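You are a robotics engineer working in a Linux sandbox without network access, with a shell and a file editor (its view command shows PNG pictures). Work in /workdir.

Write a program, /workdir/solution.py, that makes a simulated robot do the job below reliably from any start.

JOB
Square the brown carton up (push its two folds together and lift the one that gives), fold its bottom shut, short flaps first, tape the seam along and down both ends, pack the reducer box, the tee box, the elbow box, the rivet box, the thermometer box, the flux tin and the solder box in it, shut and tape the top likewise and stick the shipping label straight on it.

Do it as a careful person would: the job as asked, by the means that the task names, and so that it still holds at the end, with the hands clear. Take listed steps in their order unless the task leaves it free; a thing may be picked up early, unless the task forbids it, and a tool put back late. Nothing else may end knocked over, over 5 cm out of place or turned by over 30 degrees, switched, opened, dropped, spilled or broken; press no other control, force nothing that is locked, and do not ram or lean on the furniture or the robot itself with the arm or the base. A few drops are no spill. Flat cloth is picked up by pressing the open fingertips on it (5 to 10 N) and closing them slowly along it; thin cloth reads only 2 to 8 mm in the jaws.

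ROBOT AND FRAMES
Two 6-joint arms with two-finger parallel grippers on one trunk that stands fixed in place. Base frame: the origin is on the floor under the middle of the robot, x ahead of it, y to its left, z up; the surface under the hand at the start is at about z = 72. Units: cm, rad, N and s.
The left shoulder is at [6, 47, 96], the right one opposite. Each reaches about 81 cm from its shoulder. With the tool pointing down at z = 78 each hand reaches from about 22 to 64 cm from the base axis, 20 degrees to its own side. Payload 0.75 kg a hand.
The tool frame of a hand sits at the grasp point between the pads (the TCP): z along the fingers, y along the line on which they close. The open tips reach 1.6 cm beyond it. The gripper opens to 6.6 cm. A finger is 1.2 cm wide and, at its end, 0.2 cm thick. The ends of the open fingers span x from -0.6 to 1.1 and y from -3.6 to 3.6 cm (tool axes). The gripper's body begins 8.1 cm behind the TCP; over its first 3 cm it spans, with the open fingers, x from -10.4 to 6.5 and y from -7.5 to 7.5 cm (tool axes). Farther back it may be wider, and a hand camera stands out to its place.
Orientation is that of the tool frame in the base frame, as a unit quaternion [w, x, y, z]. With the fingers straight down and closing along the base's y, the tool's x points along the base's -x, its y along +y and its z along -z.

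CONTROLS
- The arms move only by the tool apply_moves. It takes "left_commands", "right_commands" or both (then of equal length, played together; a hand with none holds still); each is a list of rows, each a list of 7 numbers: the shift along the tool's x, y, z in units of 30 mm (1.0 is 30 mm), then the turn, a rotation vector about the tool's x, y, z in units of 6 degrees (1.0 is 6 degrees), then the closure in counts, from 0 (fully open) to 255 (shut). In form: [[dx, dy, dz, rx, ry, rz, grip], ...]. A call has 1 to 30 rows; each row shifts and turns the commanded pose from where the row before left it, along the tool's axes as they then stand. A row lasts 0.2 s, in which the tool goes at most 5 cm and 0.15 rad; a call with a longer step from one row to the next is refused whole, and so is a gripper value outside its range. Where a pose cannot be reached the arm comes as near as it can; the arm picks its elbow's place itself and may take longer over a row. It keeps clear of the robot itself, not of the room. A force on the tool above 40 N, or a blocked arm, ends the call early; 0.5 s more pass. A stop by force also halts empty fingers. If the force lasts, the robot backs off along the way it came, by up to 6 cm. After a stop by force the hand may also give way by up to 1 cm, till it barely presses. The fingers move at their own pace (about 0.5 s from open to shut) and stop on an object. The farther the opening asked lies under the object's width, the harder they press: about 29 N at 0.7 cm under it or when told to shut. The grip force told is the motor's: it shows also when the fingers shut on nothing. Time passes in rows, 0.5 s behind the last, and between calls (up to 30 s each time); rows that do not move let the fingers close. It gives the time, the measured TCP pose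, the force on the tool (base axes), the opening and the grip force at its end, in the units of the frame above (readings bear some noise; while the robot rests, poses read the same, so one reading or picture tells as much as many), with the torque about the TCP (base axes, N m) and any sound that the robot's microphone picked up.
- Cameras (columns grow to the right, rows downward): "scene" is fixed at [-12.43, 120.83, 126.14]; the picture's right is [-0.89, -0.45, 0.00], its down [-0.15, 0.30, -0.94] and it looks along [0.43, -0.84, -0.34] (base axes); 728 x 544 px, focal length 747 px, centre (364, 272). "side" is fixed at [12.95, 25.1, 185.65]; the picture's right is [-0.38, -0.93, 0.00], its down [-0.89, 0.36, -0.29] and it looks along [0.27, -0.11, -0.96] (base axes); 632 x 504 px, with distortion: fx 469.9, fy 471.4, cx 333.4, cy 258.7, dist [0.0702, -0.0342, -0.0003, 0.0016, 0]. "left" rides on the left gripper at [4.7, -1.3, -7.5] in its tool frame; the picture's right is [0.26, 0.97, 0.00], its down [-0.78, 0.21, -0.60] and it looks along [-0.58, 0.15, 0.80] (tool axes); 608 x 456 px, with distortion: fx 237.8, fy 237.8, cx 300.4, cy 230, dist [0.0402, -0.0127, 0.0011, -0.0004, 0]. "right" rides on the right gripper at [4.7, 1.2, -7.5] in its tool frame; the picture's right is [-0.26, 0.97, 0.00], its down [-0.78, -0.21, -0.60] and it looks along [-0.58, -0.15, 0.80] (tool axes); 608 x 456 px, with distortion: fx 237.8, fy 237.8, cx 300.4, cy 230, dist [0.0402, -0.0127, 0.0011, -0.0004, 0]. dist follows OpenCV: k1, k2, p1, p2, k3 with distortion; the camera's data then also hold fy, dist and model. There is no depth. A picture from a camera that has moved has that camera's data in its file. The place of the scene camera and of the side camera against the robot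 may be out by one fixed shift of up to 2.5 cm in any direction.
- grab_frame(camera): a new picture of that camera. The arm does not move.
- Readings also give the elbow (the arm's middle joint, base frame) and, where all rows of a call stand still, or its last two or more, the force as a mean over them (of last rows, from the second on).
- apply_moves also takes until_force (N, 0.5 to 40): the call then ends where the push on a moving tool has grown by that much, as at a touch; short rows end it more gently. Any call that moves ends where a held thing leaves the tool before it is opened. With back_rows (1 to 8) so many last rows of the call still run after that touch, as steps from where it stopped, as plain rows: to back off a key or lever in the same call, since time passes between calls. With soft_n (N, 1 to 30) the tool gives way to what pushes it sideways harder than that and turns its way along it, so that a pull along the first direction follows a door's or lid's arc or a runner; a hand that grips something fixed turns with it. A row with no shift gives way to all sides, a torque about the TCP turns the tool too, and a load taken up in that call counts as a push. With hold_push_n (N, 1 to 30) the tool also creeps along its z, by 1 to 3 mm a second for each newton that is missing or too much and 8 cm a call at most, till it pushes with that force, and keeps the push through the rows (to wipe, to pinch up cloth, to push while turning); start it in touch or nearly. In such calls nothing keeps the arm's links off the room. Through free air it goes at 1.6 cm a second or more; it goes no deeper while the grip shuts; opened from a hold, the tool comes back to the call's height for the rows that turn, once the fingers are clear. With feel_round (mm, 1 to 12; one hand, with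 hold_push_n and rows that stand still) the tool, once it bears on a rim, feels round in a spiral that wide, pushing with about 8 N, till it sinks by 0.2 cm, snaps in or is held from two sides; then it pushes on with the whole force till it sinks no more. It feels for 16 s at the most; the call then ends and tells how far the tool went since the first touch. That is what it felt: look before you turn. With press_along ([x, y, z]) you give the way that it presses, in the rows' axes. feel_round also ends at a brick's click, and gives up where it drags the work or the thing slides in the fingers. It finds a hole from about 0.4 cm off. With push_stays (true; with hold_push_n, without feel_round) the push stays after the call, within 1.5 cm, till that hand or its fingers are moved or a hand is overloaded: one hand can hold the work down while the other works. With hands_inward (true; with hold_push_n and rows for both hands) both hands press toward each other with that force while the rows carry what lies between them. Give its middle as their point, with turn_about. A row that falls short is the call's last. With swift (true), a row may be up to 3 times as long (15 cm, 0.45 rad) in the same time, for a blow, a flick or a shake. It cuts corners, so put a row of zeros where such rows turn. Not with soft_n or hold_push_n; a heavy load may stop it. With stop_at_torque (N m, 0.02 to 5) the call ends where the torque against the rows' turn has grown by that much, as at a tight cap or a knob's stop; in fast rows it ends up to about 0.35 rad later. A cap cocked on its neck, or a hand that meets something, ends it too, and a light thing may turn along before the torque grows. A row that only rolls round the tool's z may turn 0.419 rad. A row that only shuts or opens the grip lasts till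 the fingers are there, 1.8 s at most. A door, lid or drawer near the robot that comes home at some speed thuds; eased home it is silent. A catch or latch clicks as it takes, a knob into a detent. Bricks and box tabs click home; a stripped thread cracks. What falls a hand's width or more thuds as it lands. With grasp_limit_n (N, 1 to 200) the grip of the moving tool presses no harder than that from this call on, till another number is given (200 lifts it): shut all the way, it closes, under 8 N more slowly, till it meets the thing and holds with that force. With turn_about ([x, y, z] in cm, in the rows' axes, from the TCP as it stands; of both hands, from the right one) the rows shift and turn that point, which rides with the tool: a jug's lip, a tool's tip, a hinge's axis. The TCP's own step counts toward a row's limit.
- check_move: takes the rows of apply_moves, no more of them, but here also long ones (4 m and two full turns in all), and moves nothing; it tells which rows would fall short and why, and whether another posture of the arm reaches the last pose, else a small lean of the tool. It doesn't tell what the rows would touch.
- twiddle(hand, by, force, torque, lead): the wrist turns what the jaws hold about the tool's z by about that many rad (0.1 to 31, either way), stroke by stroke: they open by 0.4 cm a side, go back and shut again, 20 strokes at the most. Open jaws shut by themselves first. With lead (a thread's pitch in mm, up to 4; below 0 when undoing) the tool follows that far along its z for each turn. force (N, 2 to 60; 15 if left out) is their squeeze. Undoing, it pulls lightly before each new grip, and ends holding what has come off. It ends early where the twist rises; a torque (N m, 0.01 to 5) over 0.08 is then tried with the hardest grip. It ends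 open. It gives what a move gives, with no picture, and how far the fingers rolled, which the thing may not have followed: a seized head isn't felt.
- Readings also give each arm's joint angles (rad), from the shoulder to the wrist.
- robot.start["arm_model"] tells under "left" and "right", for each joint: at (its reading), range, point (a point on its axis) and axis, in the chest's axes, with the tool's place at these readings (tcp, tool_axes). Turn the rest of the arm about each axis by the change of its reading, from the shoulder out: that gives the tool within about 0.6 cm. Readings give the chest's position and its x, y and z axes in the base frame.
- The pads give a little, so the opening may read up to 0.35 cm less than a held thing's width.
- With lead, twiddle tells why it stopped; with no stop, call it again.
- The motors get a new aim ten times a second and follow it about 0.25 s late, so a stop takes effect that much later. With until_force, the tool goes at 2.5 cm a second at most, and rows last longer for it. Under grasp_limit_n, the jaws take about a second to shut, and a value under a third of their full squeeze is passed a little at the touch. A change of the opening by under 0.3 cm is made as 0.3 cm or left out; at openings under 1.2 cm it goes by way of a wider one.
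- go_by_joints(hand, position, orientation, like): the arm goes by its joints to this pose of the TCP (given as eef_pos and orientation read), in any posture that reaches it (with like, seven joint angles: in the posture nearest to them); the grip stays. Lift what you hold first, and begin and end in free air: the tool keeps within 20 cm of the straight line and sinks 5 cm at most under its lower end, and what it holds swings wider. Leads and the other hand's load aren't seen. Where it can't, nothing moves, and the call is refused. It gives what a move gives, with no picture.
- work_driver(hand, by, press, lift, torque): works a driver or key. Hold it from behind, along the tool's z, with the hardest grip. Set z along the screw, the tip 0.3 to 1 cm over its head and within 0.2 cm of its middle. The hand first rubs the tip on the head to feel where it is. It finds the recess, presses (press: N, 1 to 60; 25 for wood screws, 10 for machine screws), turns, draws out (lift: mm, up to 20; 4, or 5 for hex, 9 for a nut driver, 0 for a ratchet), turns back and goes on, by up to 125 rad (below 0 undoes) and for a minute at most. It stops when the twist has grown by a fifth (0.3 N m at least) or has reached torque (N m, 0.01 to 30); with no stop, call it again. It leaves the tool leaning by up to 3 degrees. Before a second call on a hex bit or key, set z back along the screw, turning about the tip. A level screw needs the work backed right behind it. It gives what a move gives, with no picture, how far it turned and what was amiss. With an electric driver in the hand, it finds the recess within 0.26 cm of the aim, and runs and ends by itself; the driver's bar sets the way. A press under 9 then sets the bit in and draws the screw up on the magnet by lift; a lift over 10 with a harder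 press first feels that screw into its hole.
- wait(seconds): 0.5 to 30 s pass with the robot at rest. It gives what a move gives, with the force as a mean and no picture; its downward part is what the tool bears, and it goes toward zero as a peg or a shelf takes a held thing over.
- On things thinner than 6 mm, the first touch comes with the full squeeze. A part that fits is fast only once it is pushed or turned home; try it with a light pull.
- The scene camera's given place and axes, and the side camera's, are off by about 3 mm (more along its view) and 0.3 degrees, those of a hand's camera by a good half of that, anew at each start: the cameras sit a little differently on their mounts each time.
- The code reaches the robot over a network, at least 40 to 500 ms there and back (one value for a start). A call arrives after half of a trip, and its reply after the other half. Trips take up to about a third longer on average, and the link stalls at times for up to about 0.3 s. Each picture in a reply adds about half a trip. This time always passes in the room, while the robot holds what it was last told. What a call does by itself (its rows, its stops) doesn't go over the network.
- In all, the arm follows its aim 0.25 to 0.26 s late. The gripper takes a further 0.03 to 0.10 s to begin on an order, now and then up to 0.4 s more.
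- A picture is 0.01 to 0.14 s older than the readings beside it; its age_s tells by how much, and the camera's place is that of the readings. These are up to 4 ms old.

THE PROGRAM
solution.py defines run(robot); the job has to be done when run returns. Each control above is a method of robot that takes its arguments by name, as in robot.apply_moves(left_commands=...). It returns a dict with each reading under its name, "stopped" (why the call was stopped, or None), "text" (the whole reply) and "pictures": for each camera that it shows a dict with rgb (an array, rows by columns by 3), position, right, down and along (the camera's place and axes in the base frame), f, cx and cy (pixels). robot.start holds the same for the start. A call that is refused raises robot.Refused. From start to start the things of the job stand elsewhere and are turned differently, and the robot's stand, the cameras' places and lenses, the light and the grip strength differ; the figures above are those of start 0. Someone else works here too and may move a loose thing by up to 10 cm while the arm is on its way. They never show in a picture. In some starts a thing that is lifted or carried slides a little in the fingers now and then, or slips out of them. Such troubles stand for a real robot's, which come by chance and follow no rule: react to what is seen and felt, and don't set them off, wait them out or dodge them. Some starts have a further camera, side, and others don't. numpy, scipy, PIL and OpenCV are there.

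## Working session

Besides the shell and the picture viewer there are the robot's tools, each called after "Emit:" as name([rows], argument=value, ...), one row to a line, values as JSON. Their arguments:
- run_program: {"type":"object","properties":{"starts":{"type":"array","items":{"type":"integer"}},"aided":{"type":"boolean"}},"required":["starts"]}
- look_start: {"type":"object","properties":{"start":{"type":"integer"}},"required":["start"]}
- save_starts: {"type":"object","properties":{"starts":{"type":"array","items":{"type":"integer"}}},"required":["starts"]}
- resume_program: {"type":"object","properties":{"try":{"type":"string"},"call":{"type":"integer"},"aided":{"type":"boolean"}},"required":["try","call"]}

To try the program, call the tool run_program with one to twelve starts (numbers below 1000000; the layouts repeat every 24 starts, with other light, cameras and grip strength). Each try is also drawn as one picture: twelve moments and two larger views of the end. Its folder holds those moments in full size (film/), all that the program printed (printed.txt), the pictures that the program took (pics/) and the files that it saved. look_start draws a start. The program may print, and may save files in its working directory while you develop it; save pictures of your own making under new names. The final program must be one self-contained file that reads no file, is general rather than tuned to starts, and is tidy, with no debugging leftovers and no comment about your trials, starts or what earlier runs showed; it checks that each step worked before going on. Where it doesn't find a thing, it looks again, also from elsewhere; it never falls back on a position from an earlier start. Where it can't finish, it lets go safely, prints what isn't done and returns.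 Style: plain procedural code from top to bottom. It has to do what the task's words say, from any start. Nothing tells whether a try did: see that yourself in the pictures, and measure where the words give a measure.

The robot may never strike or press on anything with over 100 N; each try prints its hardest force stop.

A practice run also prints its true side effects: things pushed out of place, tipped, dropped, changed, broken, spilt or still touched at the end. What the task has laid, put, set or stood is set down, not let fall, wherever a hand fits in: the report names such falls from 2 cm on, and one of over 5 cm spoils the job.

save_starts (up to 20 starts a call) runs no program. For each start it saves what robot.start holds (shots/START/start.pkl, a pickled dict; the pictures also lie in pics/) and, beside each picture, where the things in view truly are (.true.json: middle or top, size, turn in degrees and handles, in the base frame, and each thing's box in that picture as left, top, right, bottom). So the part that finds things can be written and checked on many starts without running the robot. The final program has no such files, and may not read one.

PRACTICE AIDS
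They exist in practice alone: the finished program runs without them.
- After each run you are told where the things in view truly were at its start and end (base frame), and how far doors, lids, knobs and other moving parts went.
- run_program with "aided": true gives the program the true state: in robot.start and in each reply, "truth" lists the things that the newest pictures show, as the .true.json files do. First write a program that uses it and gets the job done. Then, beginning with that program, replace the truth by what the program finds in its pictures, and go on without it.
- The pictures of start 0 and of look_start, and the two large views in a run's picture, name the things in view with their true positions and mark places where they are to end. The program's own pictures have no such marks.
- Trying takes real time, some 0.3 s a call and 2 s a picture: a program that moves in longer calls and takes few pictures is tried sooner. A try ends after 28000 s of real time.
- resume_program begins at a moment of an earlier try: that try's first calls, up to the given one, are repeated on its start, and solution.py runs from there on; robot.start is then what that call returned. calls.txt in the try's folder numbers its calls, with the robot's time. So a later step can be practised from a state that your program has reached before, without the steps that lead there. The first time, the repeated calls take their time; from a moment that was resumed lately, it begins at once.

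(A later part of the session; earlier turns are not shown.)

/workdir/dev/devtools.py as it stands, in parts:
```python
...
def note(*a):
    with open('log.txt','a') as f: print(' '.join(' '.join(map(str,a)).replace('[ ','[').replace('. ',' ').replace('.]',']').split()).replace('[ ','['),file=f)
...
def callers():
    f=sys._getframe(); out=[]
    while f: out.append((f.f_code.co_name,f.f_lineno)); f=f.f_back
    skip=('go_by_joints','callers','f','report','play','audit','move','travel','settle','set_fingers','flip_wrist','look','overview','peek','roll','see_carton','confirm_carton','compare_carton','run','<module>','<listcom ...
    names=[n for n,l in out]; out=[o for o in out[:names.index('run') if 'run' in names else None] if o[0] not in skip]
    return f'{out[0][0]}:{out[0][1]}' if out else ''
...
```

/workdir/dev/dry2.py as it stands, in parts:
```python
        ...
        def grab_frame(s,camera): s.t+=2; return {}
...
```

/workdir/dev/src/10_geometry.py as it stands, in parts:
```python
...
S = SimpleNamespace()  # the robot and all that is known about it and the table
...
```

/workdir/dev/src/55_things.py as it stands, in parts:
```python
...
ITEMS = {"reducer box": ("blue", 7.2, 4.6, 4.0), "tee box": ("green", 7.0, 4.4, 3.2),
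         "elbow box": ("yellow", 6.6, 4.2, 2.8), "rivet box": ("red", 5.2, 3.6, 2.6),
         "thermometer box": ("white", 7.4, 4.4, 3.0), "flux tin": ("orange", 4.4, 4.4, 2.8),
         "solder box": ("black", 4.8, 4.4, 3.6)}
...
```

```bash
cd /workdir/dev; cat src/80_*.py src/85_*.py
```

```text
# ---------------------------------------------------------------- taping

Grip = namedtuple("Grip", "p R")  # the place and axes of the tape gun in the tool's axes
GRIP_AT, GRIP_AXES = vec(-5.8, -1.8, -0.4), np.diag([1.0, -1, -1])
PLAIN_GRIP = Grip(-GRIP_AXES @ GRIP_AT, GRIP_AXES)
GUN_LOAD = [np.sort([GRIP_AXES @ (corner - GRIP_AT) for corner in part], 0) for part in GUN_PARTS]
HANDLE_HULL = (grid([-14.95, -2.15], [-2.45, -1.15], [-1.4, 1.4])[:, None]
               + [0.45 * unit(v) for v in grid(*[(-1, 0, 1)] * 3) if v.any()]).reshape(-1, 3)


def holding_gun(origin, axes, weight=4, force=NO_FORCE):
    """The right hand's aim that brings the gun to a pose, with a force at its roller."""
    R = axes @ S.grip.R.T
    p = origin - R @ S.grip.p
    torque = np.cross(origin + axes @ ROLLER - p, force)
    torque += 0.6 * R[:, 2] * (torque @ R[:, 2]) + np.cross(origin + axes[:, 0] - p, weight * Z)
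    return Aim(p, R, 0, np.r_[force + weight * Z, torque / 100])


def rolled_over(pose, swing, share, up=0):
    """The gun on its way from its side onto its roller, which stays on the board so that the gun can't droop."""
    late = max(0, share - 0.12) / 0.88
    axes = turn(Z, pose[2] + swing * late) @ turn(Y, 40 * late) @ turn(X, 90 * share)
    corner = axes @ (ROLLER - 2.9 * Z)
    origin = placed(ROLLER + 3 * min(1, late / 0.35) * Y, pose) - corner + (BOARD + 1.15 * norm(axes[2, :2]) + up) * Z
    aim = holding_gun(origin, axes, 4 if up else 2.5)
    return aim._replace(push=aim.push * (1, 1, 1, 0, 0, 0))


def at_roller(x, z, pitch, forward=0, upward=0, y=0):
    """The gun's roller at a place along the seam, with its handle raised by the pitch."""
    along = -X * cos(pitch) - Z * sin(pitch)
    axes = np.column_stack([along, np.cross(Y, along), Y])
    return on_carton(holding_gun(vec(x, y, z) - axes @ ROLLER, axes, force=vec(forward, 0, upward)))


def roller_place():
    hand = measured("right")
    return in_carton(hand.p + hand.R @ (S.grip.p + S.grip.R @ ROLLER))


def see_grip():
    """Finds from the outline of its red handle how the gun sits in the fingers."""
    view, hand = look("right"), measured("right")
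    red = np.clip((-0.04 - view.green) / 0.1, 0, 1) * (view.light > 3) - 0.5

    def grip(x):
        R = turn(Y, x[0]) @ turn(Z, x[1]) @ GRIP_AXES
        return Grip(vec(x[2], 0, x[3]) - R @ GRIP_AT, R)

    def handle(x):
        return silhouette(view, hand.p + (grip(x).p + HANDLE_HULL @ grip(x).R.T) @ hand.R.T)

    x = climb(lambda x: (handle(x) * red).sum() - 20 * norm(x / vec(20, 2, 1, 1)) ** 2, np.zeros(4), vec(-6, 2, 0.6, 0.6))
    check(np.average(red, weights=handle(x)) > 0.25, "the tape gun is not in the hand")
    S.grip = grip(x)
    compare_grip(x)  #D


def across_seam(view, image, places, reach):
    """The image along lines across the seam, in steps of 1 mm; each place is an x and a z in the carton's axes."""
    top = on_carton(Aim(0 * Z, np.eye(3)))
    points = np.array([vec(x, 0, z) + np.outer(span(reach, 0.1), Y) for x, z in places])
    return np.nan_to_num(sample(image, project(view, top.p + points @ top.R.T)))


def see_roller_on_seam():
    """Sights along the seam with the left hand's camera, and corrects the roller's place across it."""
    view, roller = look("left"), roller_place()
    light = np.median(across_seam(view, view.light, [(x, CARD) for x in np.arange(-11, -6, 0.4)], 2.4), 0)
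    seam = span(2, 0.1)[np.argmax(np.minimum(light[:-8], light[8:]) - light[4:-4])]
    _, warmth, green = S.wood["left"]
    orange = np.float32((view.warmth > warmth + 0.2) & (view.green < green + 0.18))
    strip = across_seam(view, orange, [(roller[0] + 1, roller[2] + dz) for dz in (0, 0.3, 0.6)], 6).mean(0)
    match = np.convolve(strip - 0.5, np.ones(49), "valid")
    middle = span(3.6, 0.1)[match > match.max() - 1].mean()
    note("   sight seam", round(seam, 1), "roller", round(middle, 1), "model", roller, "match", round(match.max()), round(strip.sum()))  #D
    if match.max() > 15:
        S.grip = S.grip._replace(p=S.grip.p + np.clip(middle - seam - roller[1], -1.5, 1.5) * S.grip.R[:, 2])


def take_gun():
    """Takes the tape gun by its handle and stands it up."""
    def way(pose, swing):
        grasp = rolled_over(pose, swing, 0)
        grasp = Aim(grasp.p, turn(heading(pose[2]), 11) @ grasp.R, 5.5)
        return ([backed(grasp, 10), backed(grasp, 4), grasp] + [rolled_over(pose, swing, share) for share in np.linspace(0.15, 0.85, 7)]
                + [rolled_over(pose, swing, 1, up) for up in (3, 10)] + [at_roller(-21, 3, 85)])

    def merit(pose, swing):
        aims = way(pose, swing) + [at_roller(-13.5, -3, 100), at_roller(11, 1.3, 85), at_roller(13.5, -3, 30)]
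        blocks = blocks_of(["label feeder"]) + carton_blocks(S.carton, S.flaps)
        free = room(hand_points("right", 2.2, GUN_LOAD), aims[3:-4], blocks).min()
        return min(ease("right", aims), 0.15) + 0.1 * min(free, 2) - 0.001 * abs(swing + 30)

    S.grip = PLAIN_GRIP
    if S.failures:
        seen = find_gun(overview(), (S.things["tape board"] + S.carton) / 2, 40)
        check(seen is not None, "the tape gun is not to be seen")
        S.things["tape gun"] = seen
    for _ in range(3):
        pose = S.things["tape gun"]
        swing = max(range(-50, 11, 10), key=lambda swing: merit(pose, swing))
        note("   swing", swing, round(merit(pose, swing), 2))  #D
        travel("right", *way(pose, swing), at_roller(-13.5, -3, 100), at_roller(11, 1.3, 85), at_roller(13.5, -3, 30))
        seen = find_gun(overview() + [look("right")], pose, 14)
        check(seen is not None, "the tape gun is not to be seen")
        S.things["tape gun"] = seen
        compare_gun(seen)  #D
        if norm((seen - pose) * vec(1, 1, 0.2)) < 1.5:
            break
    aims = way(seen, swing)
    move(free=True, right=aims[1])
    move(step=1.5, right=aims[2])
    settle("right")
    set_fingers("right", 0)
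    check(1.7 < opening_of("right") < 2.6, "the fingers have missed the tape gun's handle")
    S.arm["right"].load, S.arm["right"].put_back = GUN_LOAD, partial(put_gun_back, S.things.pop("tape gun"), swing)
    move(step=2, spin=0.1, right=aims[3:-1])
    move(step=3, spin=0.1, right=aims[-1])


def put_gun_back(pose, swing):
    x, _, z = roller_place()
    if z < 4:
        aside = shifted(aimed("right"), 2.5 * np.sign(x) * (z < 0) * heading(S.carton[2]))
        move(step=1.5, right=[aside, shifted(aside, (5 - z) * Z)])
    move(step=3, spin=0.1, right=at_roller(-21, 7, 85))
    see_grip()
    move(step=3, spin=0.1, right=[rolled_over(pose, swing, 1, 12), rolled_over(pose, swing, 0.85, 3)])
    move(step=2, spin=0.1, right=[rolled_over(pose, swing, share) for share in np.linspace(0.85, 0.13, 7)])
    move(rest=3, right=Aim(*aimed("right")[:2], 4.5))
    S.arm["right"].load, S.arm["right"].put_back, S.things["tape gun"] = [], None, pose
    move(right=backed(aimed("right"), 12))


def on_both_flaps(height, force=0):
    return on_carton(tips_at(vec(7.5, 0, height), leaning(180, 25), OPEN, -force * Z))


def beside_seam(height, force=0):
    return on_carton(corner_at(vec(-3, -5.8, height), leaning(120, 30), 3, -force * Z))


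def roll(loose, *way, step=0.5, rest=0):
    """Takes the roller along a way; `loose` marks the axes in which nothing holds it, so that its error is corrected."""
    dx, dy, dz = S.lead
    move(step=step, rest=rest, right=[at_roller(x + dx, z + dz, *more, y=dy) for x, z, *more in way])
    place = roller_place()
    S.lead = S.lead + 0.8 * np.clip(vec(way[-1][0], 0, way[-1][1]) - place, -1.5, 1.5) * loose
    note("   roller", way[-1], place, "lead", S.lead); true_roller()  #D
    return place


def press_tape_on(x, z, pitch, forces):
    """Presses the roller on an end wall, harder and harder, till the tape is heard to take."""
    S.heard.clear()
    for force in forces:
        for height in (z, z + 1.2):
            if "rip" not in S.heard:
                roll(Y, (x, height, pitch, force), rest=1)


def start_tape():
    """Starts the tape on the far end wall and brings it up over the edge."""
    S.lead = np.zeros(3)
    roll(X + Y + Z, (-15.5, 2.5, 100), step=2)
    see_grip()
    see_roller_on_seam()
    roll(Y + Z, (-15.5, 2.5, 100), (-15.5, -3, 100), step=1.5)
    S.heard.clear()
    roll(Y + Z, (-13.5, -3, 100), (-13.5, -3, 100, 7), rest=2)
    if "rip" not in S.heard:
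        press_tape_on(-13.5, -3, 100, (8.5, 10))
    roll(Y + Z, (-13.5, -1.5, 100, 7))
    roll(Y + Z, (-13.5, 0, 100, 7))
    place = roll(Y + Z, (-13.3, 1, 97, 5), (-12.6, 1.9, 92, 2))
    for _ in range(3):
        if place[2] < 1.5:
            place = roll(Y + Z, (-12.6, 1.9, 92, 2))
    see_grip()
    roll(X + Y + Z, (-11.8, 2.3, 87))
    see_roller_on_seam()
    for _ in range(3):
        if norm(roll(X + Y + Z, (-11.8, 2.3, 87))[:2] - (-11.8, 0)) < 0.4:
            break


def finish_tape():
    """Takes the tape down the near end wall and cuts it."""
    roll(Y, (11.3, 1.35, 65, 2, -12))
    S.lead[0] = 0
    roll(Y, (13, 1.2, 48, 2, -6), (14, 0.3, 40, 0, -3), (13.8, -0.8, 34, 0, -2))
    roll(Y + Z, (13.5, -1.5, 30, -6, -1))
    press_tape_on(13.5, -2, 30, (-8, -10, -12, -14))
    S.heard.clear()
    for pitch in (36, 44, 52):
        if "snap" not in S.heard:
            roll(Y, (13.5, -3, pitch, -6))
    roll(Y, (16, -3, 60), (16, 5, 85), step=1.5)


def run_tape():
    """Holds the long flaps shut with the left hand and runs the gun along the seam."""
    travel("left", on_both_flaps(8), on_both_flaps(0), beside_seam(3))
    confirm_carton()
    move(free=True, left=on_both_flaps(7))
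    move(step=1, left=[on_both_flaps(5.3), on_both_flaps(3, 8), on_both_flaps(0.7, 16), on_both_flaps(0.6, 20)])
    check(tips_of("left")[2] < 1.5, "the long flaps do not close")
    see_carton(90, 90, 90, 90)
    start_tape()
    roll(Y, (-11.3, 1.35, 85, 1, -13))
    for x in (-7, -3):
        roll(X + Y, (x, 1.35, 85, 2, -13), step=0.7)
    move(step=1.5, left=[on_both_flaps(0.6), on_both_flaps(5), on_carton(tips_at(vec(9, -11, 5), leaning(150, 25)))])
    for x in (3, 9.5):
        roll(X + Y, (x, 1.35, 85, 2, -13), step=1)
    move(step=2.5, free=True, left=beside_seam(4))
    move(step=1, left=[beside_seam(0.2), beside_seam(0.2, 15)])
    finish_tape()
    move(left=[beside_seam(0.2), beside_seam(5), shifted(beside_seam(5), vec(0, 22, 8))])
    move(step=3, right=at_roller(5, 6, 85))


def seam_is_taped():
    """Whether each hand's camera sees tape on its half of the seam and down its end wall."""
    travel("right", on_carton(Aim(vec(-22, 7, 2), leaning(-35, 20), OPEN)))
    travel("left", on_carton(Aim(vec(22, -7, 4), leaning(145, 20), OPEN)))
    see_carton(88, 88, (42, 90), (42, 90))
    contrasts = []
    for hand in HANDS:
        places = [(x, CARD) for x in (0, 3.5, 7, 10.5)] + [(HALF_LENGTH + CARD, z) for z in (-1.5, -2.5)]
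        view = look(hand)
        warmth = across_seam(view, view.warmth, np.multiply(places, (-MIRROR[hand], 1)), 6.5)
        contrasts += list(np.median(warmth[:, 52:79], 1) - np.percentile(np.c_[warmth[:, :22], warmth[:, -22:]], 75, 1))
    note("   TAPE", np.round(100 * np.array(contrasts)))  #D
    return min(contrasts) > 0.15


def tape_seam():
    if not (S.failures and seam_is_taped()):
        take_gun()
        run_tape()
        S.arm["right"].put_back()
        check(seam_is_taped(), "the tape does not lie all along the seam and down both ends")

# ---------------------------------------------------------------- packing

# Each item's place along the carton, its row, and the side from which it is slid up to a wall or neighbour.
SLOTS = {"reducer box": (-8.2, -1, 1), "tee box": (8.3, -1, -1), "elbow box": (0.1, -1, 0), "rivet box": (-9.0, 1, 1),
         "thermometer box": (8.1, 1, -1), "flux tin": (-4.2, 1, 1), "solder box": (1.2, 1, 0)}
FLOOR = 2 * CARD - 2 * HALF_HEIGHT - CARD


def tip_onto_side():
    tip_over(HALF_TURNED, [0] * 4, free_spot(43, 2, 90), {"left": (4.5, -1), "right": (4.5, -1)})


def tip_upright():
    tip_over(UPRIGHT, [0] * 4, free_spot(37, 5, 90), {"left": (2.5, 0), "right": (2.5, 0)})


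def spread_long_flaps():
    """Bends the long flaps outward to make room for the hand."""
    def push(hand, angle, away=0, up=0):
        out = MIRROR[hand] * Y
        normal = out * cos(angle) - Z * sin(angle)
        point = HALF_WIDTH * out + 6.5 * (Z * cos(angle) + out * sin(angle)) + up * Z
        point -= (away + 0.6 + 0.7 * max(0, 1 - angle / 20)) * normal
        R = turn(Y, -22 * MIRROR[hand]) @ leaning(90 * MIRROR[hand], 0)
        return on_carton(tips_at(point, R, 0, 5 * normal * min(1, angle / 8) * (away == 0)))

    for hand in HANDS:
        travel(hand, push(hand, 0, 1.2, 5), push(hand, 0), push(hand, 32))
    confirm_carton()
    move(step=2, **{hand: push(hand, 0, 1.2) for hand in HANDS})
    move(step=1, **{hand: [push(hand, angle) for angle in (0, 8, 20, 32)] for hand in HANDS})
    move(step=1.5, **{hand: [push(hand, 10, 1), push(hand, 10, 1, 7)] for hand in HANDS})
    S.flaps = [0, 0, -10, -10]
    park("right")


def packing_way(name, pose, facing, quarter, sideways):
    """Aims for grasping an item, lifting it, and lowering it into its slot with the hand leaning over the middle."""
    _, width, height = S.sizes[name]
    x, row, approach = SLOTS[name]
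    pitch = np.interp(facing * x, (-8, -4, 0, 4, 8), (-24, -5, 12, 22, 32))
    azimuth = pose[2] + 90 * quarter
    R = leaning(azimuth, np.clip(pitch, -22, 27))
    middle = vec(pose[0], pose[1], level_at(pose) + height / 2)
    grasp = tips_at(middle + (height / 2 - 1.1) * Z + 0.9 * R[:, 2], R, min(OPEN, width + 2))
    held = (middle - grasp.p) @ R
    grasp = tips_at(backed(grasp, -1.6).p, turn(heading(azimuth), sideways) @ R, grasp.opening)
    lowering = []
    for up, share, short in ((21, 0.3, 3), (14, 0.6, 2.2), (9, 0.9, 1.6), (4, 1, 1.2), (1, 1, 1), (0.4, 1, 0), (0, 1, 0)):
        R = turn(X, 20 * row * share) @ leaning(90 - 90 * facing, pitch * (share if x > 0 else 1))
        place = vec(x + short * approach, 3.8 * row * share, FLOOR + up + height / 2 * cos(20) + width / 2 * sin(20))
        lowering.append(on_carton(Aim(place - R @ held, R)))
    return grasp, lowering


def plan_packing(name, pose):
    """The way to take an item that suits the arm's joints and keeps the hand clear."""
    blocks = surroundings([name, "order board"])[1:] + carton_blocks(S.carton, S.flaps)

    def merit(choice):
        grasp, lowering = packing_way(name, pose, *choice)
        margin, path = max(joint_paths("left", [grasp, shifted(grasp, 21 * Z)] + lowering[:3:2] + lowering[-1:]), key=lambda way: way[0])
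        free = room(hand_points("left", grasp.opening), [grasp, backed(grasp, 4), shifted(grasp, 12 * Z), lowering[-1]], blocks)
        return (2 * min(margin, 0.3) + 0.3 * min(path[:, 2].min(), 1.2) - 0.05 * effort("left", path[0])
                + 0.5 * min(free[:3].min(), 1.2) + 0.2 * min(free[3], 1) - 0.02 * abs(choice[2]))

    length, width, _ = S.sizes[name]
    quarters = (0, 2) if length - width > 1 else (0, 1, 2, 3)
    choice = max(itertools.product((1, -1), quarters, (0, 12, -12)), key=merit)
    note("   plan", name, choice, round(merit(choice), 2))  #D
    return choice


def look_for(name):
    """Searches the table and the carton for an item, on whichever side it may lie."""
    length, width, height = ITEMS[name][1:]
    board = S.things["order board"]
    between = (board + S.carton) / 2
    for spot in (board, S.carton, between - 10 * X, between + 10 * X, board + 12 * Y):
        travel("left", Aim(vec(np.clip(spot[0], 28, 54), spot[1], 101), DOWNWARD, OPEN))
        views = [look("left")]
        fits = {size: find_item(name, size, views, spot, 24)
                for size in ((length, width, height), (length, height, width), (width, height, length))}
        size = max(fits, key=lambda size: fits[size][1])
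        if fits[size][1] > 0.9:
            S.things[name], S.sizes[name] = fits[size][0], size
            compare_item(name, fits[size][0])  #D
            return
    raise Trouble(f"the {name} is not to be seen")


def hover_over(name):
    """Brings the left hand over an item and looks at it from there. Returns its pose and the way to take it."""
    for _ in range(3):
        pose = S.things[name]
        choice = plan_packing(name, pose)
        grasp, lowering = packing_way(name, pose, *choice)
        travel("left", shifted(grasp, 9 * Z), grasp, shifted(grasp, 21 * Z), *lowering)
        seen, certainty = find_item(name, S.sizes[name], [look("left")], pose, 12)
        check(certainty > 0.75, f"the {name} is not where it was")
        compare_item(name, seen)  #D
        length, width, _ = S.sizes[name]
        seen[2] = pose[2] + (length > width) * wrap(seen[2] - pose[2], 180 if length - width > 1 else 90)
        S.things[name] = seen
        if norm((seen - pose) * vec(1, 1, 0.1)) < 2:
            break
    return seen, choice


def set_down(grasp):
    """Takes the item in the left hand back to where it stood."""
    high = shifted(grasp, 21 * Z)._replace(opening=0)
    move(step=2, left=shifted(aimed("left"), max(0, high.p[2] - aimed("left").p[2]) * Z))
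    move(step=2.5, left=[high, grasp._replace(opening=0)])
    set_fingers("left", grasp.opening)
    S.arm["left"].put_back = None


def pack(name):
    if S.failures or name not in S.things:
        S.things.pop(name, None)
        see_carton()
        look_for(name)
    if (np.abs(in_carton(vec(*S.things[name][:2], 0))[:2]) < (HALF_LENGTH, HALF_WIDTH)).all():
        del S.things[name]
        return
    pose, choice = hover_over(name)
    see_carton()
    grasp, lowering = packing_way(name, pose, *choice)
    move(free=True, left=shifted(grasp, 3.5 * Z))
    move(step=1.5, left=grasp)
    set_fingers("left", 0)
    check(abs(opening_of("left") - S.sizes[name][1]) < 1, f"the fingers have missed the {name}")
    del S.things[name]
    S.arm["left"].put_back = partial(set_down, grasp)
    move(free=True, left=[shifted(grasp, 21 * Z)._replace(opening=0), lowering[0]])
    move(step=1.8, left=lowering[1:-3])
    move(step=0.8, left=lowering[-3:])
    check(opening_of("left") > 1, f"the {name} has slipped from the fingers")
    set_fingers("left", opening_of("left") + 1.5)
    S.arm["left"].put_back = None
    move(step=2.5, left=lowering[-4::-1])
    compare_packed(name)  #D
```

```bash
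cd /workdir/dev; cat src/90_*.py src/95_*.py devtools.py; cat dry2.py drystubs.py env.py build.py
```

```text
# ---------------------------------------------------------------- the label

LABEL_PINCH, LABEL_PLACE = vec(-4.2, 1, 0), vec(0, 4, CARD)


def pinching_label(azimuth):
    """The axes of a hand that pinches a corner of a label whose length runs toward the azimuth."""
    return turn(Z, azimuth) @ turn(Y, 15) @ leaning(-30, 90, 90)


def at_feeder(pose, back, up, opening=None):
    return tips_at(placed(LABEL_PINCH + vec(-back, 0, LABEL_LIES + 0.2 + up), pose), pinching_label(pose[2]), opening)


def laying(forward, up, opening=None):
    return on_carton(tips_at(LABEL_PLACE + LABEL_PINCH + vec(forward, 0, up), pinching_label(0), opening))


def dabbing(place, up, force=0):
    return on_carton(tips_at(place + up * Z, leaning(180, 20), 4, -force * Z))


def label_on_carton():
    """Where the label lies on the carton, and how far it is askew; None if it isn't there."""
    see_carton()
    height = on_carton(Aim(LABEL_PLACE, np.eye(3))).p[2]
    pose = find_label([S.view], S.carton, 12, height)
    return None if pose is None else (in_carton(vec(*pose[:2], height)), pose[2] - S.carton[2])


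def take_label():
    """Draws the label from its feeder and brings it over the carton."""
    pose = S.things["label feeder"]
    for _ in range(3):
        travel("right", at_feeder(pose, 5, 9, 2.5), at_feeder(pose, 0, 0), at_feeder(pose, 10, 14), laying(1.3, 10), laying(0, 1.3))
        seen = find_label(overview(), pose, 14, LABEL_LIES)
        check(seen is not None, "the label is not to be seen")
        astray, pose = norm(seen[:2] - pose[:2]), seen
        S.things["label feeder"] = pose
        if astray < 1.5:
            break
    move(step=2, free=True, right=at_feeder(pose, 5, 0))
    settle("right")
    move(step=1, right=at_feeder(pose, 0, 0))
    set_fingers("right", 0)
    move(step=1.5, right=[at_feeder(pose, 3, 2), at_feeder(pose, 10, 6)])
    move(step=3, free=True, right=[at_feeder(pose, 10, 14), laying(1.3, 10)])
    see_carton()
    check(find_label([S.view], pose, 2, LABEL_LIES) is None, "the label has stayed on its feeder")


def lay_label():
    """Lays the label on the near flap beside the seam, where the left hand holds it while the right lets go."""
    move(step=2, free=True, right=laying(1.3, 6.5))
    settle("right")
    peek("right", "side"); true_label()  #D
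    move(step=0.6, right=[laying(1.3, 5), laying(0.6, 3), laying(0.1, 1.4)])
    place = LABEL_PLACE + X
    travel("left", dabbing(place, 7), dabbing(place, 0), dabbing(place - 6 * X, 0))
    move(free=True, left=dabbing(place, 2))
    move(step=0.7, left=[dabbing(place, 0), dabbing(place, 0, 10)])
    move(rest=2, right=laying(0, 1.2, 1))
    move(step=0.8, right=[backed(laying(0, 1.2), 3), shifted(backed(laying(0, 1.2), 6), 3 * Z)])
    park("right")


def press_label_on(middle):
    for x in (-2, -4.8, 4.8):
        place = middle + x * X
        move(step=1.2, left=[shifted(aimed("left"), 0 * Z), shifted(aimed("left"), 2 * Z), dabbing(place, 2),
                             dabbing(place, 0), dabbing(place, 0, 10)])
    move(left=[dabbing(place, 0), dabbing(place, 8)])
    park("left")


def stick_label():
    lying = S.failures and label_on_carton()
    if lying:
        travel("left", dabbing(lying[0], 4), dabbing(lying[0] - 5 * X, 0), dabbing(lying[0] + 5 * X, 0))
        press_label_on(lying[0])
    else:
        take_label()
        lay_label()
        press_label_on(LABEL_PLACE)
    lying = label_on_carton()
    peek("scene"); true_label(); note("   label seen", lying)  #D
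    check(lying, "the label is not on the carton")
    print(f"The label lies {abs(lying[1]):.0f} degrees off the carton's edges.")

# ---------------------------------------------------------------- the job

TRIES = 4


def closing(end):
    return [(f"fold the short {end} flaps and the far one", fold_first_flaps), (f"fold the near {end} flap", fold_near_flap),
            (f"tape the {end} seam", tape_seam)]


STEPS = [("look over the table", survey), ("square the carton up", square_and_lock), ("stand it on its top", stand_up),
         *closing("bottom"), ("tip the carton onto its side", tip_onto_side), ("stand it on its bottom", tip_upright),
         ("spread the top flaps", spread_long_flaps), *[(f"pack the {name}", partial(pack, name)) for name in ITEMS],
         *closing("top"), ("stick the label on", stick_label)]


def begin(robot):
    S.robot, S.reply, S.heard = robot, robot.start, []
    S.overview = "side" if "side" in robot.start["pictures"] else "scene"
    S.errors = {"left": np.zeros(12), "right": np.zeros(12), S.overview: np.zeros(6)}
    S.wood, S.board, S.things, S.stance, S.back = {}, {}, {}, None, 59.0
    S.sizes = {name: item[1:] for name, item in ITEMS.items()} | {name: (*size, 0) for name, size in FLAT_THINGS.items()}
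    S.arm = {hand: SimpleNamespace(opening=OPEN, load=[], put_back=None) for hand in HANDS}
    for hand in HANDS:
        adopt(hand)


def stand_back(hand):
    """Puts back what a hand still holds, lets go and takes the hand out of the way."""
    arm = S.arm[hand]
    for _ in range(3):
        with suppress(Trouble, S.robot.Refused):
            if arm.put_back:
                move(rest=3, **{hand: shifted(aimed(hand), 0 * Z)})
                if opening_of(hand) > 1:
                    arm.put_back()
                arm.load, arm.put_back = [], None
            loose = Aim(*aimed(hand)[:2], max(arm.opening, 2.5))
            move(rest=2, **{hand: loose})
            if loose.p[2] < 100:
                move(step=2, **{hand: shifted(backed(loose, 7), 3 * Z)})
            park(hand)
            return


def carry_out(words, step):
    """Tries a step a few times, each time from what is then seen. Tells whether it was done."""
    for S.failures in range(TRIES):
        try:
            step()
            return True
        except (Trouble, S.robot.Refused) as trouble:
            print(f"Trying to {words}: {trouble}")
            note("TROUBLE", words, trouble, S.reply["text"][:300] if S.reply["stopped"] else ""); peek("side", "scene")  #D
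        for hand in HANDS:
            stand_back(hand)
        if any(arm.put_back for arm in S.arm.values()):
            break
    return False


def run(robot):
    robot = Spy(robot)  #D
    begin(robot)
    for number, (words, step) in enumerate(STEPS):
        if not checkpoint(number, words): continue  #D
        if not carry_out(words, step):
            print("Not done:", "; ".join(words for words, _ in STEPS[number:]))
            return
    checkpoint(len(STEPS), "end")  #D
    print("The carton is packed, taped and labelled.")

# ---- development only
import pickle,glob,os,time,sys
np.set_printoptions(precision=1,suppress=True,linewidth=200,legacy='1.25')
DEV=SimpleNamespace(n=0,move=0,clock=0,T={},fresh=[],first=0,pic=0,t0=time.process_time(),dry=False)
def note(*a):
    with open('log.txt','a') as f: print(' '.join(' '.join(map(str,a)).replace('[ ','[').replace('. ',' ').replace('.]',']').split()).replace('[ ','['),file=f)
class Spy:
    def __init__(s,r): s.r=r; s.start=r.start; s.Refused=r.Refused; s.take(r.start)
    def take(s,g):
        if g.get('truth'):
            DEV.fresh=[t['name'].replace('brown carton ','') for t in g['truth']]; DEV.T.update(zip(DEV.fresh,g['truth']))
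    def __getattr__(s,k):
        def f(**a):
            DEV.n+=1; g=getattr(s.r,k)(**a); s.take(g)
            if 'clock' in g: DEV.move,DEV.clock=DEV.n,g['clock']
            if k=='grab_frame' and not DEV.dry:
                c=a['camera']; DEV.pic+=1; os.makedirs('v',exist_ok=True); P=dict(g['pictures'][c]); cv2.imwrite(f'v/{DEV.n:03d}_{c}.png',P.pop('rgb')[...,::-1])
                pickle.dump(dict(pic=P,T={k:DEV.T[k] for k in DEV.fresh},S=state_of(),who=callers()),open(f'v/{DEV.n:03d}_{c}.pkl','wb'))
            return g
        return f
def state_of():
    d={k:v for k,v in vars(S).items() if k!='robot'}; d['reply']={k:v for k,v in S.reply.items() if k not in('pictures','truth','arm_model')}; d.pop('view',0); d['grip']=tuple(d['grip']) if 'grip' in d else (0,0)
    d['stance']=S.stance and tuple(S.stance); d['arm']={h:SimpleNamespace(**{**vars(a),'put_back':None}) for h,a in S.arm.items()}; return d
def callers():
    f=sys._getframe(); out=[]
    while f: out.append((f.f_code.co_name,f.f_lineno)); f=f.f_back
    skip=('go_by_joints','callers','f','report','play','audit','move','travel','settle','set_fingers','flip_wrist','look','overview','peek','roll','see_carton','confirm_carton','compare_carton','run','<module>','<listcomp>')
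    names=[n for n,l in out]; out=[o for o in out[:names.index('run') if 'run' in names else None] if o[0] not in skip]
    return f'{out[0][0]}:{out[0][1]}' if out else ''
def report(rows):
    s=f"[{DEV.n} {S.reply['clock']:.0f}] {callers()}"
    for h in rows:
        m,a=measured(h),aimed(h); s+=f" {h[0]} p{m.p} d{m.p-a.p} a{np.degrees(norm(rotvec_of(m.R@a.R.T))):.0f} F{np.round(S.reply[h+'_wrist_force'])} o{opening_of(h):.2f}"
    if S.reply['stopped']: s+=' STOP '+S.reply['stopped'][11:110]
    for l in S.reply['text'].split('\n'):
        if 'out of reach' in l: s+=' SHORT '+l[:5]+l[57:170]
        if 'heard' in l: s+=' '+l
    note(s)
def audit(rows):
    if not S.things: return
    n=max(map(len,rows.values())); P={h:[Aim(*tool_pose(h,rows[h][min(i,len(rows[h])-1)].q)) if h in rows else aimed(h) for i in range(n)] for h in HANDS}
    for h,v in rows.items():
        pts=hand_points(h,v[-1].opening); o=HANDS[h=='left']; Q=np.array([r.q for r in v])-joint_offsets(h,S.errors[h]); m=np.minimum(Q-LOWEST,HIGHEST-Q)
        if m.min()<0.02: note(f'   LIMIT {callers()} {h} joint {m.min(0).argmin()+1} {m.min():.2f}')
        if np.abs(Q[:,4]).min()<0.1 and len(Q)>1: note(f'   SINGULAR {callers()} {h} {np.abs(Q[:,4]).min():.2f}')
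        if Q[:,2].min()<0.3: note(f'   STRETCH {callers()} {h} {Q[:,2].min():.2f}')
        W=np.array([a.p-HAND_LENGTH*a.R[:,2] for a in P[h]]); w=gap_to_block(W,(-40,-65,0),(17,65,83))
        if w.min()<6: note(f'   BODY {callers()} {h}',W[w.argmin()],round(w.min(),1))
        G={k:room(pts,P[h],blocks_of([k])).min() for k in S.things if k!='carton'}; G['fixed']=room(pts,P[h],surroundings(S.things)[1:]).min()
        G['hand']=min(room(pts,[a],hand_blocks(o,b))[0] for a,b in zip(P[h],P[o]))
        for k,g in G.items():
            if g<0.3 and not(k=='fixed' and S.arm[h].load and g>-4.5) and not(k=='label feeder' and g>-0.2 and 'label' in callers()) and not(k=='tape board' and 'gun' in callers()) and not(k=='tape gun' and callers().startswith('take_gun')) and not(k in ITEMS and g<-1.2 and callers().startswith('pack')): note(f'   CLEAR {callers()} {h} {k} {g:.1f}')
def true_carton():
    T,F=DEV.T,DEV.fresh
    if 'brown carton' not in T: return None
    c=T['brown carton']; C=vec(*c['centre']); ex=heading(c['yaw']); O=None
    if 'back wall' in F and 'brown carton' in F: O=(C+vec(*T['back wall']['centre']))/2
    elif 'left wall' in F and 'right wall' in F: O=(vec(*T['left wall']['centre'])+vec(*T['right wall']['centre']))/2
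    elif 'left wall' in F: O=vec(*T['left wall']['centre'])+12.175*ex
    elif 'right wall' in F: O=vec(*T['right wall']['centre'])-12.175*ex
    return O,c['yaw']%180
def truth_line():
    return ' '.join(f"{k.replace(' flap','').replace('bottom','b').replace('top','t')}={DEV.T[k]['now']:.0f}" for k in sorted(DEV.fresh) if 'now' in DEV.T[k] and abs(DEV.T[k]['now'])>1.5 and k not in('back wall','right wall'))
def peek(*cams):
    for c in cams: S.robot.grab_frame(camera=c)
    if DEV.fresh: note(f'   [{DEV.n}] truth',true_carton(),truth_line())
def compare_carton(pose,angles,share):
    t=true_carton() if DEV.fresh else None
    note(f'   [{DEV.n}] SEEN {callers()}',pose,np.round(angles),f'{share:.2f} moved',pose-S.carton,*(('err',vec(*(pose-t[0])[:2],wrap(pose[2]-t[1],180)),'z',round(t[0][2],2),truth_line()) if t and t[0] is not None else ()))
def compare_things():
    s=f'   [{DEV.n}] THINGS'
    for k,p in S.things.items():
        t=DEV.T.get({'carton':'brown carton','tape gun':'red tape gun','label feeder':'shipping label'}.get(k,k))
        if t and (k=='carton' or DEV.n<30):
            c=vec(*t['centre'])+8.5*heading(t['yaw'])*(k=='carton'); s+=f" {k.split()[0]}{vec(*(p-c)[:2],wrap(p[2]-t['yaw']-90*(k=='label feeder'),180))}"
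    note(s,'missing',[k for k in ITEMS if k not in S.things])
def compare_grip(x):
    s=f'   [{DEV.n}] GRIP'
    if 'red tape gun' in DEV.fresh:
        t=DEV.T['red tape gun']; m=measured('right'); c=(vec(*t['centre'])-m.p)@m.R; d=(vec(*t['centre'])-t['handles'][0])@m.R
        s+=f" true centre {c} pivot {-np.degrees(np.arctan2(d[2],d[0])):.0f}"
    note(s,'seen centre',S.grip.p,'x',x); true_roller(True)
def true_roller(have=False):
    if DEV.dry or not have or 'red tape gun' not in DEV.fresh: return
    t=DEV.T['red tape gun']; c=vec(*t['centre']); d=unit(c-t['handles'][0]); R=measured('right').R
    n=unit(np.cross(d,-R[:,1])); a=np.arctan2(1.8,9.3); w=np.cross(n,d); u=d*np.cos(a)-w*np.sin(a); v=np.cross(n,u); r=c+14.2*u-5.1*v
    T=true_carton()
    if T and T[0] is not None: note('   TRUE roller',(r-T[0]-5.05*Z)@turn(Z,T[1]),'model',roller_place())
def compare_gun(p):
    if 'red tape gun' in DEV.fresh: t=DEV.T['red tape gun']; note('   gun err',p-vec(*t['centre'][:2],t['yaw']))
def compare_item(k,p):
    if k in DEV.fresh: t=DEV.T[k]; note('   item err',k,vec(*(p[:2]-t['centre'][:2]),wrap(p[2]-t['yaw'],180)))
def compare_packed(k):
    if DEV.T and not DEV.dry:
        peek('left'); note('   PACKED',[(n.split()[0],in_carton(vec(*DEV.T[n]['centre'])),round(wrap(DEV.T[n]['yaw']-S.carton[2],180)),round(DEV.T[n].get('tilt',0))) for n in ITEMS if n in DEV.fresh and n not in S.things][-3:])
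def true_label():
    if 'shipping label' in DEV.fresh:
        t=DEV.T['shipping label']; note('   LABEL',in_carton(vec(*t['centre'])),'yaw',round(wrap(t['yaw']+90-true_carton()[1],180),1),'tilt',t.get('tilt'))
def checkpoint(number,words):
    if number==0 and S.robot.start['clock']>0:
        r=S.robot.start
        for f in sorted(glob.glob('/workdir/runs/*/ck/*.pkl'),key=os.path.getmtime)[::-1]:
            if f.endswith(f"_{r['clock']:.1f}.pkl"):
                K=pickle.load(open(f,'rb'))
                if np.abs(np.subtract(K['S']['reply']['left_eef_pos'],r['left_eef_pos'])).max()<0.5:
                    vars(S).update(K['S']); S.stance=S.stance and Stance(*S.stance); S.grip=Grip(*getattr(S,'grip',(0,0))); DEV.first,DEV.n,DEV.T=K['number'],K['move'],K['T']; DEV.move,DEV.clock=DEV.n,r['clock']
                    DEV.first=[w for w,_ in STEPS].index(K['words']) if K['words']!='end' else K['number']; note('RESUMED',f); break
        else: raise SystemExit('no checkpoint')
    if number<DEV.first: return False
    note(f'CHECKPOINT {number} {words} call {DEV.move} cpu {time.process_time()-DEV.t0:.0f}')
    if not DEV.dry:
        os.makedirs('ck',exist_ok=True); pickle.dump(dict(S=state_of(),number=number,words=words,move=DEV.move,T=DEV.T),open(f'ck/{number:02d}_{DEV.move}_{DEV.clock:.1f}.pkl','wb'))
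    return number<STOP_AT
# dry2.py layouts... : runs solution.py (dev build) on a perfect kinematic robot; prints warnings
import sys,os,pickle,numpy as np,time,collections
D=f'/tmp/dry{os.getpid()}'; os.makedirs(D,exist_ok=True); os.chdir(D)
L=pickle.load(open('/workdir/dev/layouts.pkl','rb')); GUNS=pickle.load(open('/workdir/dev/guns.pkl','rb'))
def one(n):
    open('log.txt','w').close(); G={}; exec(compile(open(os.environ.get('SOL','/workdir/solution.py')).read(),'solution.py','exec'),G); g=type('g',(),{})(); vars(g).update(G); S=g.S; g.DEV.dry=True
    r0=pickle.load(open(f'/workdir/shots/{n}/start.pkl','rb')); T=L[n]
    class Fake:
        class Refused(Exception): pass
        def __init__(s): s.q={h:g.joints_in(r0,h) for h in g.HANDS}; s.g={h:0 for h in g.HANDS}; s.t=0; s.start=s.read()
        def read(s):
            r=dict(clock=s.t,stopped=None,text='heard: rip snap\n'*(s.t>0)*0,pictures={c:{} for c in('side','scene','left','right')})
            for h in s.q:
                r[h+'_joint angles']=np.insert(S.arm[h].q if s.t else s.q[h],2,0); r[h+'_opening']=max(6.6*(1-s.g[h]/255),getattr(S,'dry_width',0.3)); r[h+'_grasp_force']=0; r[h+'_eef_pos']=np.zeros(3); r[h+'_wrist_force']=[0,0,0]
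            return r
        def apply_moves(s,**k):
            for h in s.q:
                if k.get(h+'_commands'): s.g[h]=k[h+'_commands'][-1][6]; m=len(k[h+'_commands'])
            s.t+=0.2*m+0.7; return s.read()
        def go_by_joints(s,hand,position,orientation,like):
            S.arm[hand].q=np.delete(like,2); s.t+=4; g.note('   HOP',g.callers(),hand); return s.read()
        def grab_frame(s,camera): s.t+=2; return {}
    def survey():
        P=lambda k,d=0:g.vec(*T[k]['centre'][:2],T[k]['yaw']+d)
        S.things={k:P(k) for k in g.ITEMS}; c=P('brown carton'); S.things['carton']=g.vec(*g.placed((8.5,0,0),c)[:2],c[2])
        a,b=S.things['reducer box'],S.things['solder box']; yaw=g.azimuth_of(a-b)-90; S.things['order board']=g.vec(*g.placed((5.2,0,0),g.vec(*((a+b)/2)[:2],yaw))[:2],yaw)
        gun=g.vec(*GUNS[n][0][:2],GUNS[n][1]); S.things['tape gun']=gun; S.things['label feeder']=g.vec(*g.placed((7.2,-15.8,0),gun)[:2],gun[2]); S.things['tape board']=g.vec(*g.placed((0.23,-8.8,0),gun)[:2],gun[2]-90)
        for h in g.HANDS: g.travel(h,g.lookout(h,*g.LOOKOUTS[-1]))
    G['STEPS'][0]=(G['STEPS'][0][0],survey)
    drag=G['drag_flat_carton']
    def d(goal): drag(goal); S.things['carton']=goal.copy()
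    def see_carton(*f,**k): S.robot.grab_frame(camera='side'); S.flaps=[float(np.mean(a)) for a in f or S.flaps]
    def fit_carton(v,st,p,f,r=3): return p.copy(),[float(np.mean(a)) for a in f],0.5+0.1*(st!=S.stance)
    G.update(fit_carton=fit_carton,drag_flat_carton=d,see_flat_things=lambda:None,see_carton=see_carton,report=lambda r:None,peek=lambda *c:None)
    if os.path.exists('/workdir/dev/drystubs.py'): exec(open('/workdir/dev/drystubs.py').read(),dict(G=G,g=g,S=S,T=T,np=np))
    g.DEV.T=collections.defaultdict(lambda:collections.defaultdict(float))
    f=Fake(); t0=time.time(); G['run'](f); out=[]
    for l in open('log.txt'):
        if any(k in l for k in os.environ.get('K','CLEAR LIMIT MARGIN ROUTE SINGULAR STRETCH TROUBLE HOP BODY').split()): out.append(l.strip()[:150])
    print(f'== {n} time {f.t:.0f} cpu {time.time()-t0:.0f}',*out,sep='\n  ',flush=True)
for n in map(int,sys.argv[1:]): one(n)
def _see_item(name,views,place,reach): return S.things[name].copy()
def _check(c,m):
    if not c and 'way' in m: g.note('   TROUBLE',m)
G.update(look=lambda c:S.robot.grab_frame(camera=c),find_gun=lambda v,p,r:p.copy(),find_label=lambda v,p,r,h:p.copy(),see_item=_see_item,see_grip=lambda:None,see_roller_on_seam=lambda:None,across_seam=lambda v,i,p,r:np.zeros((len(p),131)),check=_check)
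class _V: warmth=None
S.view=_V; G['look']=lambda c:(S.robot.grab_frame(camera=c),_V)[1]
_ob=G['opening_of']; G['opening_of']=lambda h:max(_ob(h),4.0) if g.callers().startswith('pack') else _ob(h)
# offline environment: all source parts + helpers
import glob,pickle,time,sys
for _f in sorted(glob.glob('/workdir/dev/src/*.py')): exec(compile(open(_f).read(),_f,'exec'))
np.set_printoptions(precision=2,suppress=True,linewidth=170)
def note(*a): print(*a)
def noerr(): S.errors={c:np.zeros(12 if c in HANDS else 6) for c in('left','right','side','scene')}
def mont(ims,cols,w=None,path='/tmp/m.png'):
    w=w or ims[0].shape[1]; h=int(w*ims[0].shape[0]/ims[0].shape[1])
    W=np.zeros((h*((len(ims)+cols-1)//cols),w*cols,3),np.uint8)
    for i,im in enumerate(ims):
        if im.ndim==2: im=np.dstack([im]*3)
        W[(i//cols)*h:(i//cols+1)*h,(i%cols)*w:(i%cols+1)*w]=cv2.resize(im,(w,h),interpolation=cv2.INTER_AREA if w<im.shape[1] else cv2.INTER_CUBIC)
    cv2.imwrite(path,W[...,::-1])
def dots(view,P,col=(255,0,255),im=None,s=1):
    if im is None: im=cv2.resize(view.picture['rgb'],None,fx=s,fy=s,interpolation=cv2.INTER_CUBIC)
    for u in (project(view,np.asarray(P))+0.5)*s-0.5: cv2.circle(im,tuple(np.int32(u*16)),14,col,-1,cv2.LINE_AA,4)
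    return im
def survey_views(s):
    L=pickle.load(open(f'/workdir/runs/064_start{s}/survey.pkl','rb')); T={}; V=[]
    r0=pickle.load(open(f'/workdir/shots/{s}/start.pkl','rb'))
    for c,p,r in L:
        T.update({t['name']:t for t in r['truth']}); rep={}
        if c in HANDS:
            Rc,tc=view_from(c,r0['pictures'][c],r0).told; R=np.column_stack([p['right'],p['down'],p['along']])@Rc.T
            rep={c+'_joint angles':np.insert(postures(c,p['position']-R@tc,R)[0],2,0)}
        V.append(view_from(c,p,rep))
    return V,T
import json
def loadpic(f):
    c=json.load(open(f[:-3]+'json')); c['rgb']=cv2.imread(f)[...,::-1].copy(); return c
def cropat(v,im,P,w=120,h=100,s=1):
    u=(project(v,np.asarray(P,float))*s).astype(int); im=cv2.copyMakeBorder(im,h*s,h*s,w*s,w*s,0); u=np.clip(u,0,np.array(im.shape[1::-1])-[2*w*s,2*h*s]); return im[u[1]:u[1]+2*h*s,u[0]:u[0]+2*w*s].copy()
def carton_dots(v,stance,pose,angles,s=2):
    F=carton_faces(stance,angles); eye=(v.t-vec(*pose[:2],0))@turn(Z,pose[2]); return dots(v,edges_at(in_sight(rims(F),F,eye),pose)[0],s=s)
def load_view(f,state=True):
    """f: .../v/NNN_cam.pkl ; sets S from the file"""
    K=pickle.load(open(f,'rb'))
    if state:
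        vars(S).update(K['S']); S.stance=S.stance and Stance(*S.stance)
    cam=f[:-4].split('_')[-1]; K['pic']['rgb']=cv2.imread(f[:-3]+'png')[...,::-1].copy()
    return view_from(cam,K['pic'],K['S']['reply']),K['T'],K['who']
def load_survey(d):
    """state after the survey, with the newer fields; returns its views and the truth"""
    K=pickle.load(open(glob.glob(d+'/ck/01_*')[0],'rb')); vars(S).update(K['S']); S.stance=None
    fs=[f for f in sorted(glob.glob(d+'/v/*.pkl')) if pickle.load(open(f,'rb'))['who'].startswith('survey')]
    V=[load_view(f,False)[0] for f in fs]; th=[S.things[k] for k in FLAT_THINGS]; S.board={}
    for c in {v.camera for v in V}: S.board[c]=table_colours([v for v in V if v.camera==c],th)[1]
    S.sizes={**{k:v[1:] for k,v in ITEMS.items()},**{k:v+(0,) for k,v in FLAT_THINGS.items()}}
    return V,K['T']
# build.py [stop_at | final]
import glob,sys,re
src=''.join(open(f).read()+'\n' for f in sorted(glob.glob('/workdir/dev/src/*.py')))
src=re.sub(r'\n{4,}','\n\n\n',src).rstrip()+'\n'
arg=sys.argv[1] if len(sys.argv)>1 else '99'
if arg=='final': out=''.join(l for l in src.splitlines(True) if not l.rstrip().endswith('#D'))
else: out=src+open('/workdir/dev/devtools.py').read()+f'STOP_AT={arg}\n'
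open('/workdir/solution.py','w').write(out); compile(out,'solution.py','exec'); print(len(out.splitlines()),'lines')
```

```bash
cd /workdir/dev; cat > drystubs.py <<'EOF'
import os
_FAIL=set(os.environ.get('FAIL','').split('|'))-{''}; _done=set()
def _check(c,m):
    if not c and 'way' in m: g.note('   TROUBLE',m)
    for k in _FAIL:
        if k in str(m) and (k,str(m)) not in _done: _done.add((k,str(m))); raise G['Trouble'](m)
class _V: warmth=None
_P={}
def _find_item(name,size,views,place,reach): return _P.setdefault(name,place.copy()).copy(),(1.2 if tuple(size)==tuple(g.ITEMS[name][1:]) else 0.5)
def _see_tube():
    S.robot.grab_frame(camera='side')
    if S.stance: S.flaps=[55,0,0,0]
    return bool(S.stance)
_lab=[0]
def _loc():
    _lab[0]+=1
    return (g.LABEL_PLACE,0.0)
G.update(look=lambda c:(S.robot.grab_frame(camera=c),_V)[1],find_gun=lambda v,p,r:S.things.get('tape gun',p).copy(),find_label=lambda v,p,r,h:p.copy(),find_item=_find_item,see_grip=lambda:None,see_roller_on_seam=lambda:None,
    across_seam=lambda v,i,p,r:np.zeros((len(p),131)),check=_check,see_tube=_see_tube,label_on_carton=_loc)
S.view=_V
_ob=G['opening_of']; G['opening_of']=lambda h:max(_ob(h),4.0) if (g.callers().startswith('pack') or S.arm[h].put_back) else _ob(h)
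_sv=G['STEPS'][0][1]
def _survey():
    _sv(); _P.update({k:S.things[k].copy() for k in g.ITEMS})
G['STEPS'][0]=(G['STEPS'][0][0],_survey)
def _see_carton(*f):
    S.robot.grab_frame(camera='side'); f=f or S.flaps; new=[]
    for a,old in zip(f,S.flaps):
        new.append(float(a) if not np.ndim(a) else (float(np.clip(old,*a)) if S.failures else max(50.0,a[0]+1) if a[1]>55 else float(np.mean(a))))
    S.flaps=new
G['see_carton']=_see_carton
G['fit_carton']=lambda v,st,p,f,r=3:(p.copy(),[float(np.mean(a)) for a in f],0.5+0.4*((st!=S.stance)^(r>10)))
EOF
python3 build.py; (OMP_NUM_THREADS=1 K="TROUBLE LIMIT ROUTE" python3 dry2.py 8 2>&1 | tail -20) & (OMP_NUM_THREADS=1 FAIL="does not give|does not fold in|sprung back|tip over|short flap does not go down|missed the far|far flap does not stay|missed the near|near flap does not stay|long flaps do not close|missed the tape|tape does not lie|missed the tee|elbow box has slipped|flux tin is not where|label has stayed|not on the carton" K="TROUBLE LIMIT ROUTE CLEAR BODY" python3 dry2.py 15 2>&1 | tail -80); wait
```

```text
2290 lines
The label lies 0 degrees off the carton's edges.
The carton is packed, taped and labelled.
== 8 time 871 cpu 13
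Trying to square the carton up: the carton does not give
Trying to square the carton up: the short flap does not fold in
Trying to stand it on its top: the carton does not tip over
Trying to fold the short bottom flaps and the far one: the left short flap does not go down
Trying to fold the short bottom flaps and the far one: the fingers have missed the far flap
Trying to fold the short bottom flaps and the far one: the far flap does not stay over the short ones
Trying to fold the near bottom flap: the fingers have missed the near flap
Trying to fold the near bottom flap: the near flap does not stay in
Trying to tape the bottom seam: the fingers have missed the tape gun's handle
Trying to tape the bottom seam: the long flaps do not close
Trying to tape the bottom seam: the tape does not lie all along the seam and down both ends
Trying to pack the tee box: the fingers have missed the tee box
Trying to pack the elbow box: the elbow box has slipped from the fingers
Trying to pack the flux tin: the flux tin is not where it was
Trying to stick the label on: the label has stayed on its feeder
Trying to stick the label on: the label is not on the carton
The label lies 0 degrees off the carton's edges.
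The carton is packed, taped and labelled.
== 15 time 1445 cpu 21
  TROUBLE square the carton up the carton does not give
  CLEAR stand_back:2143 left reducer box -0.3
  CLEAR stand_back:2143 left order board 0.1
  TROUBLE square the carton up the short flap does not fold in
  TROUBLE stand it on its top the carton does not tip over
  TROUBLE fold the short bottom flaps and the far one the left short flap does not go down
  TROUBLE fold the short bottom flaps and the far one the fingers have missed the far flap
  TROUBLE fold the short bottom flaps and the far one the far flap does not stay over the short ones
  TROUBLE fold the near bottom flap the fingers have missed the near flap
  TROUBLE fold the near bottom flap the near flap does not stay in
  TROUBLE tape the bottom seam the fingers have missed the tape gun's handle
  CLEAR stand_back:2143 right tape gun -0.1
  CLEAR stand_back:2145 right tape gun -0.0
  TROUBLE tape the bottom seam the long flaps do not close
  TROUBLE tape the bottom seam the tape does not lie all along the seam and down both ends
  CLEAR carry_round:1433 left fixed 0.0
  CLEAR carry_round:1434 left fixed 0.0
  TROUBLE pack the tee box the fingers have missed the tee box
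  CLEAR stand_back:2143 left tee box -1.0
  CLEAR stand_back:2145 left tee box -0.3
  TROUBLE pack the elbow box the elbow box has slipped from the fingers
  CLEAR pack:2000 left order board 0.1
  TROUBLE pack the flux tin the flux tin is not where it was
  CLEAR hover_over:1967 left fixed -0.8
  CLEAR pack:1999 left fixed -1.9
  CLEAR pack:2000 left fixed -2.1
  CLEAR pack:2001 left fixed -1.9
  CLEAR pack:2005 left fixed -1.9
  TROUBLE stick the label on the label has stayed on its feeder
  TROUBLE stick the label on the label is not on the carton
```

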